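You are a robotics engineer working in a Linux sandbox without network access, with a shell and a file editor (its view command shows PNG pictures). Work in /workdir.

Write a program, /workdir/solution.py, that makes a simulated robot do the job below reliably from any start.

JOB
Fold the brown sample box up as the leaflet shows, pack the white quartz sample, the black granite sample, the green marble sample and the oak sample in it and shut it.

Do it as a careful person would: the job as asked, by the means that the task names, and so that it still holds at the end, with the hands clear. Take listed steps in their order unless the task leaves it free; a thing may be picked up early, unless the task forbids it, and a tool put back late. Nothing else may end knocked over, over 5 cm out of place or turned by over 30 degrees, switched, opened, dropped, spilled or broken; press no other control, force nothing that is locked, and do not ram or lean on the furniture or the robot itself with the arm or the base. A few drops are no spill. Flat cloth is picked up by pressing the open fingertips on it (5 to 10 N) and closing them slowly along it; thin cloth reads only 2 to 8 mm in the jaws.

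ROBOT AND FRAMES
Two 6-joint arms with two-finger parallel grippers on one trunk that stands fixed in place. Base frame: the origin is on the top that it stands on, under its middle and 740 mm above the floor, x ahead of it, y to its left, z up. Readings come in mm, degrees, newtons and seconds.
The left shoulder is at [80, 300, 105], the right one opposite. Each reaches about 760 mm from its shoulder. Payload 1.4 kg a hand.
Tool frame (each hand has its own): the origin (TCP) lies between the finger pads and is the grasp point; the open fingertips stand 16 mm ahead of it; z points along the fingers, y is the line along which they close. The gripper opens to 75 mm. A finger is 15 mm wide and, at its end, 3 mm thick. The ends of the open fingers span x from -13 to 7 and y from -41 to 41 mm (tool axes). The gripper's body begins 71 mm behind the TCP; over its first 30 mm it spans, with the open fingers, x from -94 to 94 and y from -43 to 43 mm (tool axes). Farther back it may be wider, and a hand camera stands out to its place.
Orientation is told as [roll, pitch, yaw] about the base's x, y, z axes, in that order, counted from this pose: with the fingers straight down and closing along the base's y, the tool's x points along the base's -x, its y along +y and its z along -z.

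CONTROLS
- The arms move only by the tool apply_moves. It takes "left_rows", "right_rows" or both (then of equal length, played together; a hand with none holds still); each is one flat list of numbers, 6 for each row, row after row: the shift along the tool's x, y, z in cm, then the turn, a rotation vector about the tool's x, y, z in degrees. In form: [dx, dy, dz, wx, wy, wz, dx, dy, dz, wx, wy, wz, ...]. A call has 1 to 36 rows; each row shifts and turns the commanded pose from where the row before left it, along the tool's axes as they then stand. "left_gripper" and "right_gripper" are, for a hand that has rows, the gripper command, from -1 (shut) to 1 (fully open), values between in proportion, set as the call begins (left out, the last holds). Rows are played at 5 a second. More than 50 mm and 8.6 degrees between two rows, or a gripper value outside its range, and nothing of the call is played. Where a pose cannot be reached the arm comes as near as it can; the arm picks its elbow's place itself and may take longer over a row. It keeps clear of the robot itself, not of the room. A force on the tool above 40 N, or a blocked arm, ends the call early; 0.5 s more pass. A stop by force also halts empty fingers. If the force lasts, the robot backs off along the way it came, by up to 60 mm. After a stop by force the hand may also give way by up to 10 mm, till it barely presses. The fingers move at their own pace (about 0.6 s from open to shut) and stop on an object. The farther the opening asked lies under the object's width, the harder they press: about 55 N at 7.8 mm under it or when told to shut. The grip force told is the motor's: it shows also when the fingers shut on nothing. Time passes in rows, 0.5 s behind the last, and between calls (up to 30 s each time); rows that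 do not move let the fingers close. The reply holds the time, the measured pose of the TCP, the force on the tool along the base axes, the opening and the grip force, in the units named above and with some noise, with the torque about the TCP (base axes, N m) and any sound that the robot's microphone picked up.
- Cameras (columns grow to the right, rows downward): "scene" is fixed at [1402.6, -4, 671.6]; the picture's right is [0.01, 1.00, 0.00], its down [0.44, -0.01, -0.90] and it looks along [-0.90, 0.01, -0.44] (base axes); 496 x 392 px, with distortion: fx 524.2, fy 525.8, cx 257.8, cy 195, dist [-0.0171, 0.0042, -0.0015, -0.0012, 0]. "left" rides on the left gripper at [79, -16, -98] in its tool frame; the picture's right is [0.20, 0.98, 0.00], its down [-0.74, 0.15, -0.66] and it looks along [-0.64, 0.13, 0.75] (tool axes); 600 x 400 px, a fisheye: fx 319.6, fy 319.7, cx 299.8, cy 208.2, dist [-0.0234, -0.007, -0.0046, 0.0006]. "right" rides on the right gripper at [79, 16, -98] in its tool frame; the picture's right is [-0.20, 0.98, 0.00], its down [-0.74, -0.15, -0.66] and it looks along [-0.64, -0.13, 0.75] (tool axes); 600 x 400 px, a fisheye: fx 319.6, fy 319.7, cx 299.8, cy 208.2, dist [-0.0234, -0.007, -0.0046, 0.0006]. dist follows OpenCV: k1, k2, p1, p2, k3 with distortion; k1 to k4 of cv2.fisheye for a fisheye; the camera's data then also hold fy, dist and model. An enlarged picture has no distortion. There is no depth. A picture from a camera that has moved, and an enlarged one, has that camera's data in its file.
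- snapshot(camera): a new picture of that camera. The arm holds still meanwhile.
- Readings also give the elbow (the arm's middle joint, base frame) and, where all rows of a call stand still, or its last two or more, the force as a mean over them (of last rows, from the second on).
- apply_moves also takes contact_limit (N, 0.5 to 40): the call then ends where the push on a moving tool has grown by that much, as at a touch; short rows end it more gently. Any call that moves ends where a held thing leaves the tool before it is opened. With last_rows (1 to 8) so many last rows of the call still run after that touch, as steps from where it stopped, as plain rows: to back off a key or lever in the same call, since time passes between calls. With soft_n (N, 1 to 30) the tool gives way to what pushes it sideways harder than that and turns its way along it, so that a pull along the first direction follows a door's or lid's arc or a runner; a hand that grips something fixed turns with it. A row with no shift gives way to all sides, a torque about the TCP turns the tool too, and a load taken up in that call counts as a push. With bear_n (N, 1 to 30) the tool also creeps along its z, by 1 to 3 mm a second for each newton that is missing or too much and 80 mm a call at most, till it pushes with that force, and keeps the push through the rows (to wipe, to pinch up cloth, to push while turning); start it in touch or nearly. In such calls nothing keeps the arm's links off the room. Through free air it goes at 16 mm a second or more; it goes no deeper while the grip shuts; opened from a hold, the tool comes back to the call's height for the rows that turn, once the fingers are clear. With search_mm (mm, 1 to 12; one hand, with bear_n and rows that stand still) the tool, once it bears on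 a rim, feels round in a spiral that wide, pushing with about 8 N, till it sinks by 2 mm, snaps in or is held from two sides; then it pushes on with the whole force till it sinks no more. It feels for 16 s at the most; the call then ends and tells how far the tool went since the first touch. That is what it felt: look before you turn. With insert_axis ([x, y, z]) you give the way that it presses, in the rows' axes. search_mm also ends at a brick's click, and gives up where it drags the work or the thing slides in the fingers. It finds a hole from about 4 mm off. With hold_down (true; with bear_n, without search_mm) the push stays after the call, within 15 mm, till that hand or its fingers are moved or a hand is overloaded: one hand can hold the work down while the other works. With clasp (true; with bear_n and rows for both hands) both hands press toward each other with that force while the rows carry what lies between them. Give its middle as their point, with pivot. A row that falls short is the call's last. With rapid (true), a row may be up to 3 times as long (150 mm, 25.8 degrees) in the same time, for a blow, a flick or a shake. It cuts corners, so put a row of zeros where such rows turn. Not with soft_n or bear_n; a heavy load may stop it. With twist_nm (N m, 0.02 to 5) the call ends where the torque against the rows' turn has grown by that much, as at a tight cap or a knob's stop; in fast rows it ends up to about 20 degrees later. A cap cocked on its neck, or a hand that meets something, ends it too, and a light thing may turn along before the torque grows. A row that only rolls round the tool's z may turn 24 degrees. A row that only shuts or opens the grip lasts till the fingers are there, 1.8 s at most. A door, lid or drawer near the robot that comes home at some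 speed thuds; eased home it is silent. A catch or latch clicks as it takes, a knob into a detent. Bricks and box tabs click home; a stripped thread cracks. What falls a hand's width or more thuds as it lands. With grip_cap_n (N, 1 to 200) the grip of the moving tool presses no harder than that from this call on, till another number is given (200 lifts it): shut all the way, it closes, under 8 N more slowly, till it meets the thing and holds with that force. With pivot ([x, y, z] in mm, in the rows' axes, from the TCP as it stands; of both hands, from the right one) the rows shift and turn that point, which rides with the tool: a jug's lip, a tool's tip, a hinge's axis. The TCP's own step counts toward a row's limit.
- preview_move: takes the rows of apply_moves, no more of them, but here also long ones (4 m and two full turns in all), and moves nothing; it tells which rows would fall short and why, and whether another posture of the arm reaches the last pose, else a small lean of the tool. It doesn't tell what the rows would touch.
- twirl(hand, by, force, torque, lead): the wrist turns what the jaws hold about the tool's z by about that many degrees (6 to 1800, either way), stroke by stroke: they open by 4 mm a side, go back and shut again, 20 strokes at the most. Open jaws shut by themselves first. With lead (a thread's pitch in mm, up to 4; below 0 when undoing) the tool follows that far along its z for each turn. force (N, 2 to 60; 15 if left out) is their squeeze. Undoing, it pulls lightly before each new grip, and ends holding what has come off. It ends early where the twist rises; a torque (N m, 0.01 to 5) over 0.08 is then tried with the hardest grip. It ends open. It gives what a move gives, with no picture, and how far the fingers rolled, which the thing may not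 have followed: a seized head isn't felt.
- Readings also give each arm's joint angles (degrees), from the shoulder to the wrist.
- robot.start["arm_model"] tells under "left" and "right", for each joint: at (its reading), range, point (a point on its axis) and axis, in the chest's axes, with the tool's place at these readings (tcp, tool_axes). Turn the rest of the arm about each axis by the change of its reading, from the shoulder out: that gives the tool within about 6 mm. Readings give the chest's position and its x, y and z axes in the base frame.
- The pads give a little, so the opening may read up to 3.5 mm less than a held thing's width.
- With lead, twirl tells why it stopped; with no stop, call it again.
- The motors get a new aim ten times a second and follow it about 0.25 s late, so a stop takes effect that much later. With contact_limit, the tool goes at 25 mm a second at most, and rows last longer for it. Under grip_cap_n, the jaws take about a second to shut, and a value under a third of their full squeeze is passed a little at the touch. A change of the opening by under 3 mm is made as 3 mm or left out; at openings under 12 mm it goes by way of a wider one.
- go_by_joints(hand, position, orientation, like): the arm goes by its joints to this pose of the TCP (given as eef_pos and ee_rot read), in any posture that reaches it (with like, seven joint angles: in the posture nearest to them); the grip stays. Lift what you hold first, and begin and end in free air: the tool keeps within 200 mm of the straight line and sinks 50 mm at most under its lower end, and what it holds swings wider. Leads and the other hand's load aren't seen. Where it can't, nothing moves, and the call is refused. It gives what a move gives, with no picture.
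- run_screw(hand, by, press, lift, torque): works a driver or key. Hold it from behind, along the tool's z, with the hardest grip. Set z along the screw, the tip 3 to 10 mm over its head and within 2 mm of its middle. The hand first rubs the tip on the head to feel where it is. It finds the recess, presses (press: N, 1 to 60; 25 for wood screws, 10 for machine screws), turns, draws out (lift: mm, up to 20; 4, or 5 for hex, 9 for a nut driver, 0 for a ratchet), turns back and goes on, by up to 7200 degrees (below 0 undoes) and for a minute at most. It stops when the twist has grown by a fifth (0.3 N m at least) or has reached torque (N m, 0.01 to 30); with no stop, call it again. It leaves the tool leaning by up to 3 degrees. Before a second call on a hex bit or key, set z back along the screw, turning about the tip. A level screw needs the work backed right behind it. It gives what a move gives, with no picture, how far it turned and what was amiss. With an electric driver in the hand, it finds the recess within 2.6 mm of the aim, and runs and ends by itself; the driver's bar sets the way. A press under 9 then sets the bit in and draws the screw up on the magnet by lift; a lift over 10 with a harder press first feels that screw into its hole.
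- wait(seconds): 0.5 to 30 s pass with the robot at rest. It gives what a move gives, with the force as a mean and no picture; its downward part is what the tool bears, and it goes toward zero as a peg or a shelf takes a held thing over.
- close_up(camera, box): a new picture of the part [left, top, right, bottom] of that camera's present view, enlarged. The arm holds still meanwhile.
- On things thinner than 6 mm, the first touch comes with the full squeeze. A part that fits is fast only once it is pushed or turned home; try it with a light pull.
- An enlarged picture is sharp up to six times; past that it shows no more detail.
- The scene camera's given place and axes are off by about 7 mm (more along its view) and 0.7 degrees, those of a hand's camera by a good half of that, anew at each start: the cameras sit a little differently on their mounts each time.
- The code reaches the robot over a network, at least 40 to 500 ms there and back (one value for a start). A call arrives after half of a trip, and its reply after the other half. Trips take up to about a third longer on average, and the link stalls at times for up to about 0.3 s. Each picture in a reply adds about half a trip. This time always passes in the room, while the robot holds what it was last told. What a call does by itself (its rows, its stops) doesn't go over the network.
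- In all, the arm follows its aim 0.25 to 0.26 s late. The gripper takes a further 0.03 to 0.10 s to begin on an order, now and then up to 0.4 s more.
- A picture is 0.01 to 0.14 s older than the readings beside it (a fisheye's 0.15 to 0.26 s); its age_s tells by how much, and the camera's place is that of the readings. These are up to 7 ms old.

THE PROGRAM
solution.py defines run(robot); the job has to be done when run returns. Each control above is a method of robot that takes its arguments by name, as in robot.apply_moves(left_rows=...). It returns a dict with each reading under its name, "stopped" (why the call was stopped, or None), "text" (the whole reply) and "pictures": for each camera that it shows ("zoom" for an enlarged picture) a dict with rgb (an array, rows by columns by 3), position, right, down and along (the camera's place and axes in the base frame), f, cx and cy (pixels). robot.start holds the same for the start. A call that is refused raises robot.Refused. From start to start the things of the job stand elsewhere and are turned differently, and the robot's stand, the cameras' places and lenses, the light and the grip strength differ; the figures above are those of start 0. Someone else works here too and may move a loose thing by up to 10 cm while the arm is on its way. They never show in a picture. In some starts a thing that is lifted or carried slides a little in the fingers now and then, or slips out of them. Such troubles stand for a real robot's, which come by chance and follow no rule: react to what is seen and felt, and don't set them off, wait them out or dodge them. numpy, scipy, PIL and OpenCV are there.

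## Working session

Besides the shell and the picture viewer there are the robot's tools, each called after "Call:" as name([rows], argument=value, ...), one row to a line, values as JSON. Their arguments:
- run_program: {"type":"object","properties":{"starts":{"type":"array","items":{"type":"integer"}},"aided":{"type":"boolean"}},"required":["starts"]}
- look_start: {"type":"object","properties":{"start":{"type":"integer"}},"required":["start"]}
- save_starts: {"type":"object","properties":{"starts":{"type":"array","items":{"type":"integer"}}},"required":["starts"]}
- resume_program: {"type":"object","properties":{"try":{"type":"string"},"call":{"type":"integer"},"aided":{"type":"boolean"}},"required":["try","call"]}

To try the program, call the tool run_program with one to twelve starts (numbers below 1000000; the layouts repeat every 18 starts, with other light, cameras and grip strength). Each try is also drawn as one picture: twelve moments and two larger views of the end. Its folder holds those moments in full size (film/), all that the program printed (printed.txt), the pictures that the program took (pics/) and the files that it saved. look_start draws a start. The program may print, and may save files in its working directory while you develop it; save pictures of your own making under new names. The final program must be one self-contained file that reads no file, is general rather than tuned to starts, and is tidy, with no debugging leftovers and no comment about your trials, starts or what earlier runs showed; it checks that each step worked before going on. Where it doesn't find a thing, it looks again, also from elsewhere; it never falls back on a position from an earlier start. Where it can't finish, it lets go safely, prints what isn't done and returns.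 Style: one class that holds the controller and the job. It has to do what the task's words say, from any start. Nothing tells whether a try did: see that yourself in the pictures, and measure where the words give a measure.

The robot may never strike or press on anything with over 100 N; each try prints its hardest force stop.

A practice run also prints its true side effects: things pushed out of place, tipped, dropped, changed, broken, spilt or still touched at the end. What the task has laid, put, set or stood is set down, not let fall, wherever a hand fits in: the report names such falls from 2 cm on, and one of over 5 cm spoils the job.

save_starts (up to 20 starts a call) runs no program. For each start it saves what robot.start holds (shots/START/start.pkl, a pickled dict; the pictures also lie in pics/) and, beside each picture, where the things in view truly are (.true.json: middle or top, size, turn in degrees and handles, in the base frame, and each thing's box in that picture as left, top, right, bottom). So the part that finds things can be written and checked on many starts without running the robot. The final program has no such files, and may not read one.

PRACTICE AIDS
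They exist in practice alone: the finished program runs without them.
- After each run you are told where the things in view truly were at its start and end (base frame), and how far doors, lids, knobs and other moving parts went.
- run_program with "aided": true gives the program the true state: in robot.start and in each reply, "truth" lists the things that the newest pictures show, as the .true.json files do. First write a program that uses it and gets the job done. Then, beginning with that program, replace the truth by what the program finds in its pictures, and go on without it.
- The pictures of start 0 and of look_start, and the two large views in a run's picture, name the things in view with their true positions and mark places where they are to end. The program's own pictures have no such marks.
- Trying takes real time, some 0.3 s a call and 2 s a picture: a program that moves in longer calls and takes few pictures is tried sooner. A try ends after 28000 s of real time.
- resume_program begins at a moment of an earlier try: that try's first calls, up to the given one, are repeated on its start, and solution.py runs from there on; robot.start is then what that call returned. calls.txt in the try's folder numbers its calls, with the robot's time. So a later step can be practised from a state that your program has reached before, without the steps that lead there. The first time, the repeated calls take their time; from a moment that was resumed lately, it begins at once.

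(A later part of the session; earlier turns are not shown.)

```bash
cd /workdir; ls; ls dev src; wc -l src/*.py dev/*.py
```

```text
__pycache__
dev
pics
runs
shots
solution.py
src
src_0900
src_old
start0
dev:
arm.py
arm_009_start1.pkl
arm_009_start11.pkl
blank.py
cal.py
dims.py
e1.py
e10.py
e11.py
e12.py
e13.py
e14.py
e15.py
e16.py
e17.py
e18.py
e19.py
e2.py
e20.py
e21.py
e22.py
e23.py
e24.py
e25.py
e26.py
e27.py
e28.py
e29.py
e3.py
e30.py
e31.py
e32.py
e33.py
e34.py
e35.py
e36.py
e37.py
e38.py
e39.py
e4.py
e40.py
e5.py
e6.py
e7.py
e8.py
e9.py
ed.py
fake.py
fing.py
kin.py
last.sh
lib.py
logs.py
mk.sh
mock.py
mosaic.py
off.py
p1.py
p2.py
p3.py
p4.py
p5.py
probe.pkl
probe2.pkl
res.sh
s1.py
sheet.py
t_arm.py
t_arm2.py
t_chain.py
t_col.py
t_col0.py
t_col1.py
t_col2.py
t_feas.py
t_feas2.py
t_first.py
t_fit.py
t_g.py
t_k.py
t_map.py
t_tip.py
t_tip2.py
t_v.py
t_w.py
t_w2.py
t_why.py
top.py
util.py
vis.py
xp.py
y.py
z.py
zm.py

src:
a_geometry.py
b_box.py
c_pictures.py
d_motion.py
e_see.py
f_plan.py
g_fold.py
h_job.py
   209 src/a_geometry.py
   276 src/b_box.py
   174 src/c_pictures.py
   112 src/d_motion.py
   321 src/e_see.py
   220 src/f_plan.py
   296 src/g_fold.py
   212 src/h_job.py
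   147 dev/arm.py
     9 dev/blank.py
    77 dev/cal.py
    15 dev/dims.py
    30 dev/e1.py
    35 dev/e10.py
    27 dev/e11.py
    18 dev/e12.py
     6 dev/e13.py
     4 dev/e14.py
     4 dev/e15.py
     4 dev/e16.py
     9 dev/e17.py
     3 dev/e18.py
     4 dev/e19.py
    22 dev/e2.py
    10 dev/e20.py
    27 dev/e21.py
    25 dev/e22.py
    32 dev/e23.py
    13 dev/e24.py
     3 dev/e25.py
     9 dev/e26.py
    60 dev/e27.py
    52 dev/e28.py
    56 dev/e29.py
    24 dev/e3.py
    54 dev/e30.py
    25 dev/e31.py
    47 dev/e32.py
    23 dev/e33.py
    52 dev/e34.py
    33 dev/e35.py
     4 dev/e36.py
    23 dev/e37.py
    27 dev/e38.py
    24 dev/e39.py
    18 dev/e4.py
    19 dev/e40.py
    22 dev/e5.py
    24 dev/e6.py
    21 dev/e7.py
    13 dev/e8.py
    27 dev/e9.py
     4 dev/ed.py
     6 dev/fake.py
    19 dev/fing.py
    15 dev/kin.py
    97 dev/lib.py
    13 dev/logs.py
    37 dev/mock.py
    50 dev/mosaic.py
    57 dev/off.py
    37 dev/p1.py
    60 dev/p2.py
    75 dev/p3.py
    42 dev/p4.py
    30 dev/p5.py
    41 dev/s1.py
    14 dev/sheet.py
    14 dev/t_arm.py
    25 dev/t_arm2.py
    19 dev/t_chain.py
    58 dev/t_col.py
    47 dev/t_col0.py
    14 dev/t_col1.py
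     8 dev/t_col2.py
     5 dev/t_feas.py
     9 dev/t_feas2.py
    22 dev/t_first.py
    18 dev/t_fit.py
    23 dev/t_g.py
    14 dev/t_k.py
    12 dev/t_map.py
    16 dev/t_tip.py
     8 dev/t_tip2.py
    24 dev/t_v.py
    26 dev/t_w.py
    16 dev/t_w2.py
    15 dev/t_why.py
    18 dev/top.py
    28 dev/util.py
   106 dev/vis.py
    59 dev/xp.py
   164 dev/y.py
    94 dev/z.py
    10 dev/zm.py
  4470 total
```

```bash
cd /workdir; cat src/a_geometry.py src/b_box.py
```

```text
"""Folds a flat mailer box as its leaflet shows, packs four samples in it and shuts it.

Lengths are in mm, angles in degrees, forces in N. Points are in the base frame unless they are said
to be in the box's frame: origin in the middle of its floor, X to its right, Y toward its lid.
"""
import re
from collections import Counter, namedtuple
from contextlib import suppress
from functools import partial, reduce
from itertools import product

import cv2
import numpy as np
from scipy import ndimage, optimize
from scipy.spatial.transform import Rotation

# ------------------------------------------------------------------------------------ geometry

EX, EY, UP = np.eye(3)
ZERO = np.zeros(3)
DOWN = np.diag([-1., 1., -1.])


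def cos_sin(degrees):
    return np.cos(np.radians(degrees)), np.sin(np.radians(degrees))


def wrap(degrees):
    return (degrees + 180) % 360 - 180


def length(vectors):
    return np.sqrt(dot(vectors, vectors))


def dot(a, b):
    return np.einsum('...i,...i', a, b)


def toward(azimuth):
    c, s = cos_sin(azimuth)
    return np.stack([c, s, 0 * c], -1)


def azimuth_of(vector):
    return np.degrees(np.arctan2(vector[..., 1], vector[..., 0]))


def turn_by(vectors):
    if np.ndim(vectors) == 1:
        return cv2.Rodrigues(np.radians(vectors))[0]
    return Rotation.from_rotvec(np.radians(vectors).reshape(-1, 3)).as_matrix().reshape(*vectors.shape, 3)


def turn_of(axes):
    return np.degrees(Rotation.from_matrix(axes).as_rotvec())


def tool(heading, lean=0., lean_to=0.):
    """Axes of a hand that points down, its camera behind `heading`, its wrist leant toward `lean_to`."""
    return turn_by(lean * toward(lean_to + 90)) @ turn_by(heading * UP) @ DOWN


def fingers(along, edge):
    """Axes of a hand whose fingers point `along`, with their straight edge toward `edge`."""
    x = edge - along * (edge @ along)
    x = x / length(x)
    return np.stack([x, np.cross(along, x), along], 1)


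# ------------------------------------------------------------------------------------ the arms

HANDS = ('left', 'right')
OTHER = {'left': 'right', 'right': 'left'}
SIDE = {'left': 1, 'right': -1}
FOOT = {hand: np.array([60., 300. * SIDE[hand], 105.]) for hand in HANDS}
LOW = np.array([-148., -88., 2., -88., -88., -118.])
HIGH = np.array([148., 118., 175., 88., 88., 118.])
STIFFNESS = np.array([80., 80., 80., 10., 10., 10.])          # N m / rad
UPPER_ARM, FOREARM, FOREARM_BEND, WRIST_LINK = 264., 252.24, 13.76, 74.
FULL_GRIP = 200.
TIP = np.array([-3., 0., 16.])                                # the fingertips' middle, from the TCP
WRIST_TO_TIP = np.array([44., 0., 166.3]) + TIP


def links(hand, joints):
    """Origins [..., 5, 3] and axes [..., 5, 3, 3] of foot, upper arm, forearm, wrist and fingertips."""
    swing, q2, q3, q4, q5, q6 = np.moveaxis(joints, -1, 0)
    out, side = toward(swing), toward(swing + 90)

    def pitched(angle):
        c, s = cos_sin(angle[..., None])
        return np.stack([c * out - s * UP, side, s * out + c * UP], -1)

    foot, upper, fore, wrist = map(pitched, (0 * q2, q2, q2 + q3 - FOREARM_BEND, q2 + q3 + q4))
    (c5, s5), (c6, s6) = cos_sin(q5[..., None]), cos_sin(q6[..., None])
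    across = c5 * side - s5 * wrist[..., 2]
    tip = np.stack([c6 * wrist[..., 0] + s6 * across, c6 * across - s6 * wrist[..., 0],
                    c5 * wrist[..., 2] + s5 * side], -1)
    steps = [FOOT[hand] + 0 * out, 20 * out, UPPER_ARM * upper[..., 2],
             FOREARM * fore[..., 2] + WRIST_LINK * wrist[..., 2], tip @ WRIST_TO_TIP]
    return np.cumsum(np.stack(steps, -2), -2), np.stack([foot, upper, fore, wrist, tip], -3)


def forward(hand, joints):
    origins, axes = links(hand, joints)
    return origins[..., 4, :], axes[..., 4, :, :]


def inverse(hand, tip, axes):
    """Joint angles for a pose of the fingertips; not a number where it lies beyond the arm's length."""
    wrist = tip - axes @ WRIST_TO_TIP - FOOT[hand]
    swing = azimuth_of(wrist)
    out, side, x, z = toward(swing), toward(swing + 90), axes[..., 0], axes[..., 2]
    pitch = np.degrees(np.arctan2(dot(z, out), z[..., 2]))
    pitch = (pitch + 45) % 360 - 45
    c, s = cos_sin(pitch)
    far, high = dot(wrist, out) - WRIST_LINK * s - 20, wrist[..., 2] - WRIST_LINK * c
    cosine = (far ** 2 + high ** 2 - UPPER_ARM ** 2 - FOREARM ** 2) / (2 * UPPER_ARM * FOREARM)
    bend = np.arccos(np.where(abs(cosine) <= 1, cosine, np.nan))
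    q2 = np.degrees(np.arctan2(far, high) - np.arctan2(FOREARM * np.sin(bend), UPPER_ARM + FOREARM * np.cos(bend)))
    q3 = np.degrees(bend) + FOREARM_BEND
    level = c[..., None] * out - s[..., None] * UP
    q5 = np.degrees(np.arcsin(np.clip(dot(z, side), -1, 1)))
    q6 = np.degrees(np.arctan2(dot(np.cross(level, x), z), dot(level, x)))
    return np.stack([swing, q2, q3, pitch - q2 - q3, q5, q6], -1)


def joints_for(hand, aim):
    """Joint angles for aims. Where its wrist would bend too far, a hand leans toward its foot: more so high up."""
    joints = inverse(hand, aim.tip, aim.axes)
    lean = np.clip(1.3 * np.nan_to_num(joints[..., 3] - 82), 0, np.interp(aim.tip[..., 2], [45, 75], [2, 15]))
    return inverse(hand, aim.tip, turn_by(lean[..., None] * toward(joints[..., 0] - 90)) @ aim.axes)


def spare(joints):
    """How far the joints are from their limits."""
    return np.nan_to_num(np.minimum(joints - LOW, HIGH - joints), nan=-99.).min(-1)


def levers(hand, joints):
    """Joint torques (N m) for each newton of push at the fingertips, and for each N m of twist."""
    origins, axes = links(hand, joints)
    points = origins[..., [0, 1, 2, 3, 3, 3], :]
    points[..., 3, :] -= WRIST_LINK * axes[..., 3, :, 2]
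    side = axes[..., 0, :, 1]
    about = np.stack([axes[..., 0, :, 2], side, side, side, -axes[..., 3, :, 0], axes[..., 4, :, 2]], -2)
    return np.cross(about, origins[..., 4:, :] - points) / 1000, about


def bent(hand, joints, push, twist):
    """The joint angles to ask for, so that the soft arm stands at `joints` while it pushes and twists."""
    per_push, per_twist = levers(hand, joints)
    return joints + np.degrees((dot(per_push, push[..., None, :]) + dot(per_twist, twist[..., None, :])) / STIFFNESS)


# An arm's bulk as balls: link, middle in that link's axes, radius. The fingers' balls come last.
BULK = np.array(
    [(0, 0, 0, z, 56) for z in (-65, 0)]
    + [(1, 0, 0, z, 42) for z in (60, 115, 170, 220, 264)]
    + [(2, -55 + 55 * t, 0, 25 + 227 * t, 37) for t in np.linspace(0, .85, 6)]
    + [(3, 0, 0, -74, 48)] + [(3, x, 0, 0, 42) for x in (-65, -25, 15)]
    + [(4, -41, 0, -145, 33)] + [(4, x, y, -102, 24) for x in (-72, -41, -10) for y in (-22, 22)]
    + [(4, 40, -8, -110, 17), (4, 82, -16, -116, 19)]
    + [(4, x, y * (r - 5), z, r) for x, z, r in ((0, -6, 6), (0, -28, 9), (0, -56, 12), (-25, -30, 9), (-52, -58, 12))
       for y in (-1, 1)], float)
RADII = BULK[:, 4]
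FIRST_FOREARM, FIRST_WRIST, FIRST_HAND, FIRST_FINGER = 7, 13, 17, len(BULK) - 10
TABLE_WEIGHT = np.where(np.arange(len(BULK)) < FIRST_FINGER, 1, 3)      # fingers have to come close to the table
TABLE_GRACE = np.where(BULK[:, 3] == -6, 99, 0)
POLE_RADIUS, POLE_FOOT_RADIUS, POLE_FOOT_HEIGHT = 28., 50., 95.


def hand_balls(hand, tip, axes, jaws):
    """Middles [..., ball, 3] of the balls that make up a hand."""
    local = BULK[FIRST_HAND:, 1:4] * [1, SIDE[hand], 1]
    apart = np.sign(local * EY) * (np.arange(FIRST_HAND, len(BULK)) >= FIRST_FINGER)[:, None] / 2
    return tip[..., None, :] + (local + apart * np.asarray(jaws)[..., None, None]) @ np.swapaxes(axes, -1, -2)


def balls(hand, joints, jaws):
    """Middles [..., ball, 3] of the balls that make up an arm."""
    origins, axes = links(hand, np.nan_to_num(joints))
    parts = [origins[..., link, None, :] + BULK[BULK[:, 0] == link, 1:4] @ np.swapaxes(axes[..., link, :, :], -1, -2)
             for link in range(4)]
    return np.concatenate(parts + [hand_balls(hand, origins[..., 4, :], axes[..., 4, :, :], jaws)], -2)


def gap_between(a, radii_a, b, radii_b):
    """The least gap between two sets of balls."""
    square = dot(a, a)[..., :, None] + dot(b, b)[..., None, :] - 2 * a @ np.swapaxes(b, -1, -2)
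    return (np.sqrt(np.maximum(square, 0)) - radii_a[:, None] - radii_b).min((-1, -2))


def gap_between_arms(a, b):
    return gap_between(a[..., FIRST_FOREARM:, :], RADII[FIRST_FOREARM:], b[..., FIRST_FOREARM:, :], RADII[FIRST_FOREARM:])


def gap_to_robot(middles):
    """An arm's least gap to the camera pole and to its own foot and upper arm."""
    rest, radii = middles[..., 2:, :], RADII[2:]
    out = length(rest[..., :2])
    pole = np.minimum(out - POLE_RADIUS, np.maximum(out - POLE_FOOT_RADIUS, rest[..., 2] - POLE_FOOT_HEIGHT)) - radii
    own = gap_between(middles[..., FIRST_HAND:, :], RADII[FIRST_HAND:], middles[..., :FIRST_FOREARM, :], RADII[:FIRST_FOREARM])
    return np.minimum(pole.min(-1), own - 12)


def gap_to_table(middles):
    return ((middles[..., 2] - RADII) * TABLE_WEIGHT + TABLE_GRACE)[..., 2:].min(-1)


# ------------------------------------------------------------------------------------ the box

CARD = 3.
HALF, WALL = 76.5, 48.                  # the floor's half width between creases; the walls' height
EAR_CREASE, TOP_CREASE, INNER_CREASE = 73.2, -124.5, -131.2
LID_CREASE, FLAP_CREASE, WING_CREASE = 124.5, 267.7, 71.8
FRONT_END, TAB_END, FLAP_END = -175.5, -178.7, 307.
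NAME, END = {-1: 'left', 1: 'right'}, {-1: 'front', 1: 'back'}
FRONT = -90
Panel = namedtuple('Panel', 'parent crease outward outline')


def mirrored(half):
    return half + [(-x, y) for x, y in reversed(half)]


def flat_panels():
    """Each panel of the flat blank: what it hangs on, a point of that crease, its way outward, its outline."""
    panels = {
        'floor': Panel(None, None, None, mirrored([(HALF, -HALF), (HALF, HALF)])),
        'front wall': Panel('floor', (0, -HALF), -EY, mirrored([(75.5, TOP_CREASE), (75.5, -HALF)])),
        'wall top': Panel('front wall', (0, TOP_CREASE), -EY, mirrored([(72.5, INNER_CREASE), (72.5, TOP_CREASE)])),
        'inner wall': Panel('wall top', (0, INNER_CREASE), -EY, mirrored([
            (26, FRONT_END), (26, TAB_END), (58, TAB_END), (58, FRONT_END), (71.7, FRONT_END), (71.7, INNER_CREASE)])),
        'back wall': Panel('floor', (0, HALF), EY, mirrored([(75.5, HALF), (75.5, LID_CREASE)])),
        'lid': Panel('back wall', (0, LID_CREASE), EY, mirrored([(WING_CREASE, LID_CREASE), (WING_CREASE, FLAP_CREASE)])),
        'lid flap': Panel('lid', (0, FLAP_CREASE), EY, mirrored([(66, FLAP_CREASE), (55, FLAP_END)]))}
    for sign, name in NAME.items():
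        def outline(*points):
            return [(sign * x, y) for x, y in points[::sign]]

        side = f'{name} side'
        panels[side] = Panel('floor', (sign * HALF, 0), sign * EX, outline(
            (HALF, -EAR_CREASE), (124.3, -EAR_CREASE), (124.3, EAR_CREASE), (HALF, EAR_CREASE)))
        panels[f'{name} front ear'] = Panel(side, (0, -EAR_CREASE), -EY, outline(
            (78.5, -131.7), (111, -131.7), (122.4, -113), (122.4, -EAR_CREASE), (78.5, -EAR_CREASE)))
        panels[f'{name} back ear'] = Panel(side, (0, EAR_CREASE), EY, outline(
            (78.5, EAR_CREASE), (122.4, EAR_CREASE), (122.4, 110), (113, 129.3), (78.5, 129.3)))
        panels[f'{name} lid wing'] = Panel('lid', (sign * WING_CREASE, 0), sign * EX, outline(
            (WING_CREASE, 131.5), (84, 134), (101, 152), (111, 176), (111, 245), (WING_CREASE, 259)))
    return panels


PANELS = flat_panels()
CREASES = [name for name in PANELS if name != 'floor']
POINT_OWNERS = [name for name, panel in PANELS.items() for _ in range(2 * len(panel.outline) + 1)]
LOCKED = {'front wall': 90, 'wall top': 85, 'inner wall': 95,
          **{f'{name} {part}': 89 for name in NAME.values() for part in ('side', 'front ear')}}


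def hangs_on(name, creases):
    return name in creases or name != 'floor' and hangs_on(PANELS[name].parent, creases)


def folded(angles):
    """For each panel the turn and the shift that take it from the flat blank to its place in the box's frame."""
    places = {'floor': (np.eye(3), ZERO)}
    for name in CREASES:
        panel = PANELS[name]
        point = np.array([*panel.crease, CARD / 2])
        turn = turn_by(angles[name] * np.array([panel.outward[1], -panel.outward[0], 0]))
        axes, shift = places[panel.parent]
        places[name] = axes @ turn, axes @ (point - turn @ point) + shift
    return places


def card_points(angles):
    """Points spread over the card: where they lie on the flat blank, and where they are in the box's frame."""
    flat, places = [], folded(angles)
    for name, panel in PANELS.items():
        corners = np.array([(x, y, CARD / 2) for x, y in panel.outline])
        flat.append(np.vstack([corners, (corners + np.roll(corners, 1, 0)) / 2, corners.mean(0)]))
    return np.vstack(flat), np.vstack([points @ places[name][0].T + places[name][1] for name, points in zip(PANELS, flat)])


def on_strip(wall, bend, along):
    """How far out and how high a point on the outside of the inner wall is, from the front wall's crease."""
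    parts = np.array([(WALL, wall), (TOP_CREASE - INNER_CREASE, wall + min(bend, 90)), (along, wall + bend), (CARD / 2, wall + bend - 90)])
    c, s = cos_sin(parts[:, 1])
    return parts[:, 0] @ c, parts[:, 0] @ s + CARD / 2


def on_lid(back, lid):
    """For these angles of the back wall and the lid: the middle of the lid's crease, and the ways along and into it."""
    c, s = cos_sin(back)
    origin = np.array([0, HALF + WALL * c, CARD / 2 + WALL * s])
    c, s = cos_sin(back + lid)
    return origin, np.array([0, c, s]), np.array([0, -s, c])


def gap_to_box(middles, radii, angles, names=PANELS):
    """The least gap between balls, given in the box's frame, and these panels."""
    places, gaps = folded(angles), []
    for name in names:
        axes, shift = places[name]
        outline = np.array(PANELS[name].outline)
        flat = (middles - shift) @ axes
        beyond = flat - np.clip(flat, [*outline.min(0), 0], [*outline.max(0), CARD])
        gaps.append((length(beyond) - radii).min(-1))
    return np.min(gaps, 0)


# A pose of the fingertips, with the force and the torque (N m) that they exert and the opening of the jaws.
Aim = namedtuple('Aim', 'tip axes jaws push twist', defaults=[0., ZERO, ZERO])


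def raised(aim, by):
    return Aim(aim.tip + by * UP, aim.axes, aim.jaws)


def drawn_back(aim, by):
    return Aim(aim.tip - by * aim.axes[:, 2], aim.axes, aim.jaws)


def by_finger(point, axes, jaws, finger, push=ZERO):
    """The aim that puts the pad of one finger (1 or -1 along the tool's y) on a point."""
    lever = axes[:, 1] * finger * jaws / 2
    return Aim(point - lever, axes, jaws, push, np.cross(lever, push) / 1000)


def across(point, outward, flip):
    """Makes aims for jaws that close across a crease, by the place of one finger's pad (1: the outer finger)."""
    azimuth = azimuth_of(outward)

    def aim(far, high, jaws, lean=0., push=(0, 0), finger=1):
        return by_finger(point + far * outward + high * UP, tool(azimuth + 90 * flip, lean, azimuth), jaws,
                         -flip * finger, push[0] * outward + push[1] * UP)
    return aim


def swept(at, radius, angle, lean, along, lift):
    """The aim of a pad on the edge of a strip at this angle, that pushes along the strip and lifts it."""
    c, s = cos_sin(angle)
    return at(radius * c + 1.5 * s, (radius + 2) * s * (1 - .1 * s ** 2), 40, lean, (-along * c - lift * s, lift * c - along * s))


def on_wall(wall, way, lean, jaws=0., tilt=0.):
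    """The grip on the wall that lies toward the azimuth `wall`, with the box tipped back by `tilt`."""
    turn, hinge, along = turn_by(-tilt * EX), HALF * EY, wall + 90 * way
    tip = toward(wall) * (HALF + jaws / 4 if wall != FRONT else HALF - CARD) + 15 * toward(along) + 22 * UP
    return Aim(hinge + turn @ (tip - hinge), turn @ tool(along + 180, lean, along), jaws)


def behind_lid(heading, back, lid, far=105., off=2., push=ZERO):
    """The aim of a finger on the lid's outside."""
    origin, along, inward = on_lid(back, lid)
    return Aim(origin + far * along - off * inward, tool(heading, np.interp(back + lid, [100, 160], [36, 25]), 90), 0., push)


def stacked(aims):
    return Aim(*(np.array(field, float) for field in zip(*aims)))


def picked(aims, index):
    return Aim(*(field[index] for field in aims))


def carried(aim, axes, origin):
    """Aims that are given in a frame, told in the frame outside."""
    def turned(vectors):
        return dot(axes, vectors[..., None, :])

    return Aim(turned(aim.tip) + origin, axes @ aim.axes, aim.jaws, turned(aim.push), turned(aim.twist))


def frame_of(place):
    """Axes and origin of a thing that stands at (x, y, yaw), or of a stack of them."""
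    place = np.asarray(place, float)
    x = toward(place[..., 2])
    return np.stack([x, toward(place[..., 2] + 90), UP + 0 * x], -1), place * [1, 1, 0]


def shift_to(place, start):
    shift = np.asarray(place) - start
    shift[..., 2] = wrap(shift[..., 2])
    return shift


def apart(places, place):
    """How far the box's walls have to go between places."""
    return length(shift_to(places, place) * [1, 1, 2.])


def bulk(hand, aim):
    """How far an aim is from the joints' limits, and the arm's balls, as it stands and as it is asked to."""
    joints = joints_for(hand, aim)
    asked = bent(hand, np.nan_to_num(joints), aim.push, aim.twist)
    return np.minimum(spare(joints), spare(asked)), balls(hand, joints, aim.jaws), balls(hand, asked, aim.jaws)


def clear_of_box(aims, angles):
    """The least gap between the box and either hand at these aims, leaving out the very fingertips."""
    kept = BULK[FIRST_HAND:, 3] != -6
    return np.min([gap_to_box(hand_balls(hand, aims.tip, aims.axes, aims.jaws)[..., kept, :], RADII[FIRST_HAND:][kept], angles)
                   for hand in HANDS], 0)


def presses(points, force, angles):
    """Ways [way, aim] for a hand to hold the card down at one of these points."""
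    aims = [Aim(np.array([*point, 2.]), tool(heading, lean, to), 0., -force * UP) for point in points
            for heading in range(0, 360, 45) for lean in (12, 26, 38) for to in range(0, 360, 45)]
    ways = stacked([stacked([raised(aim, 90), raised(aim, 8), raised(aim, -2), aim]) for aim in aims])
    return picked(ways, clear_of_box(ways, angles)[:, -1] > 4)


def lid_lifts(angles):
    """Ways [way, aim] for a finger to get behind the lid and to bring it over till it stands ajar."""
    back, lid = angles['back wall'], min(angles['lid'], 60)
    approach = ((185, 5), (160, 22), (135, 14)) if back + lid < 50 else ((135, 45), (130, 25), (125, 14))
    return stacked([stacked(
        [behind_lid(heading, back, lid, far, off) for far, off in approach]
        + [behind_lid(heading, back + t * (90 - back), lid, 130 - 12 * t, 10 - 8 * t) for t in np.linspace(.2, 1, 5)]
        + [behind_lid(heading, 90, angle, push=-UP * angle / 70) for angle in np.linspace(lid, 70, 7)[1:]]) for heading in (0, 180)])


def bearing(hold, push):
    """A hold that also bears against the other hand's push, as far as its own pressure lets it."""
    return hold._replace(push=hold.push + push * [1, 1, 0] * hold.push[..., 2:] / 25)


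def drawn_in(hand, outward):
    """A hand held high and near its foot, swung outward by this angle."""
    azimuth = SIDE[hand] * outward
    return Aim(FOOT[hand] * [1, 1, 0] + 235 * toward(azimuth) + 235 * UP, tool(azimuth, 24, azimuth + 180), 75.)


REST = {hand: drawn_in(hand, 25) for hand in HANDS}

# ------------------------------------------------------------------------------------ the samples

SAMPLE, SAMPLE_HEIGHT, TRAY_FLOOR, GRIP_HEIGHT = 45., 20., 4., 6.
SLOTS = {'white quartz': (-30, 32), 'black granite': (30, 32), 'green marble': (-30, -26), 'oak': (30, -26)}
PICK_LEANS = (-12, 0, 12, 24)

# ------------------------------------------------------------------------------------ the table

LEAST, FAIR, ENOUGH, AMPLE = 3., 9., 14., 40.                 # room to make do with, to stay for, to plan with, of no more use
CELL = 10.
CELLS = np.stack(np.meshgrid(np.arange(-300, 901, CELL), np.arange(-800, 801, CELL), 0., indexing='ij'), -1)[:, :, 0]
LOW_THINGS, TALL_THINGS = 30., 280.                           # how high they are taken to be
MOUNTS = np.array([(0, 0, POLE_FOOT_RADIUS)] + [(60, side * y, radius) for side in (1, -1) for y, radius in ((300, 56), (225, 45))])
PLACES = np.stack(np.meshgrid(np.arange(140, 501, 20.), np.arange(-300, 301, 20.), np.arange(-180, 180, 10.), indexing='ij'), -1)


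def distances_to(cells):
    """For each cell of the table's map, how far it is from the marked cells; below zero within them."""
    if not cells.any():
        return np.full(cells.shape, 999.)
    return CELL * (ndimage.distance_transform_edt(~cells) - ndimage.distance_transform_edt(cells) + cells - .5)


def looked_up(field, points):
    index = ((points[..., :2] - CELLS[0, 0, :2]) / CELL + .5).astype(int)
    return field[index[..., 0].clip(0, field.shape[0] - 1), index[..., 1].clip(0, field.shape[1] - 1)]


# A step of the job: the manoeuvre, its styles for each hand, the ways to hold the box for it (from the box's angles),
# and the angles that it should leave, each with the least that will do, or None where that is not measured.
Step = namedtuple('Step', 'words script styles holds result sample', defaults=[None])
MOST_TRIES = 5
Plan = namedtuple('Plan', 'step angles aims holds')
Choice = namedtuple('Choice', 'room hand style aims hold')


def is_done(step, angles):
    return all(angles[name] >= least for name, (_, least) in step.result.items() if least is not None)


def either_hand(*choices):
    return dict.fromkeys(HANDS, list(product(*choices)))


def after(angles, step):
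    return {**angles, **{name: angle for name, (angle, _) in step.result.items()}}
```

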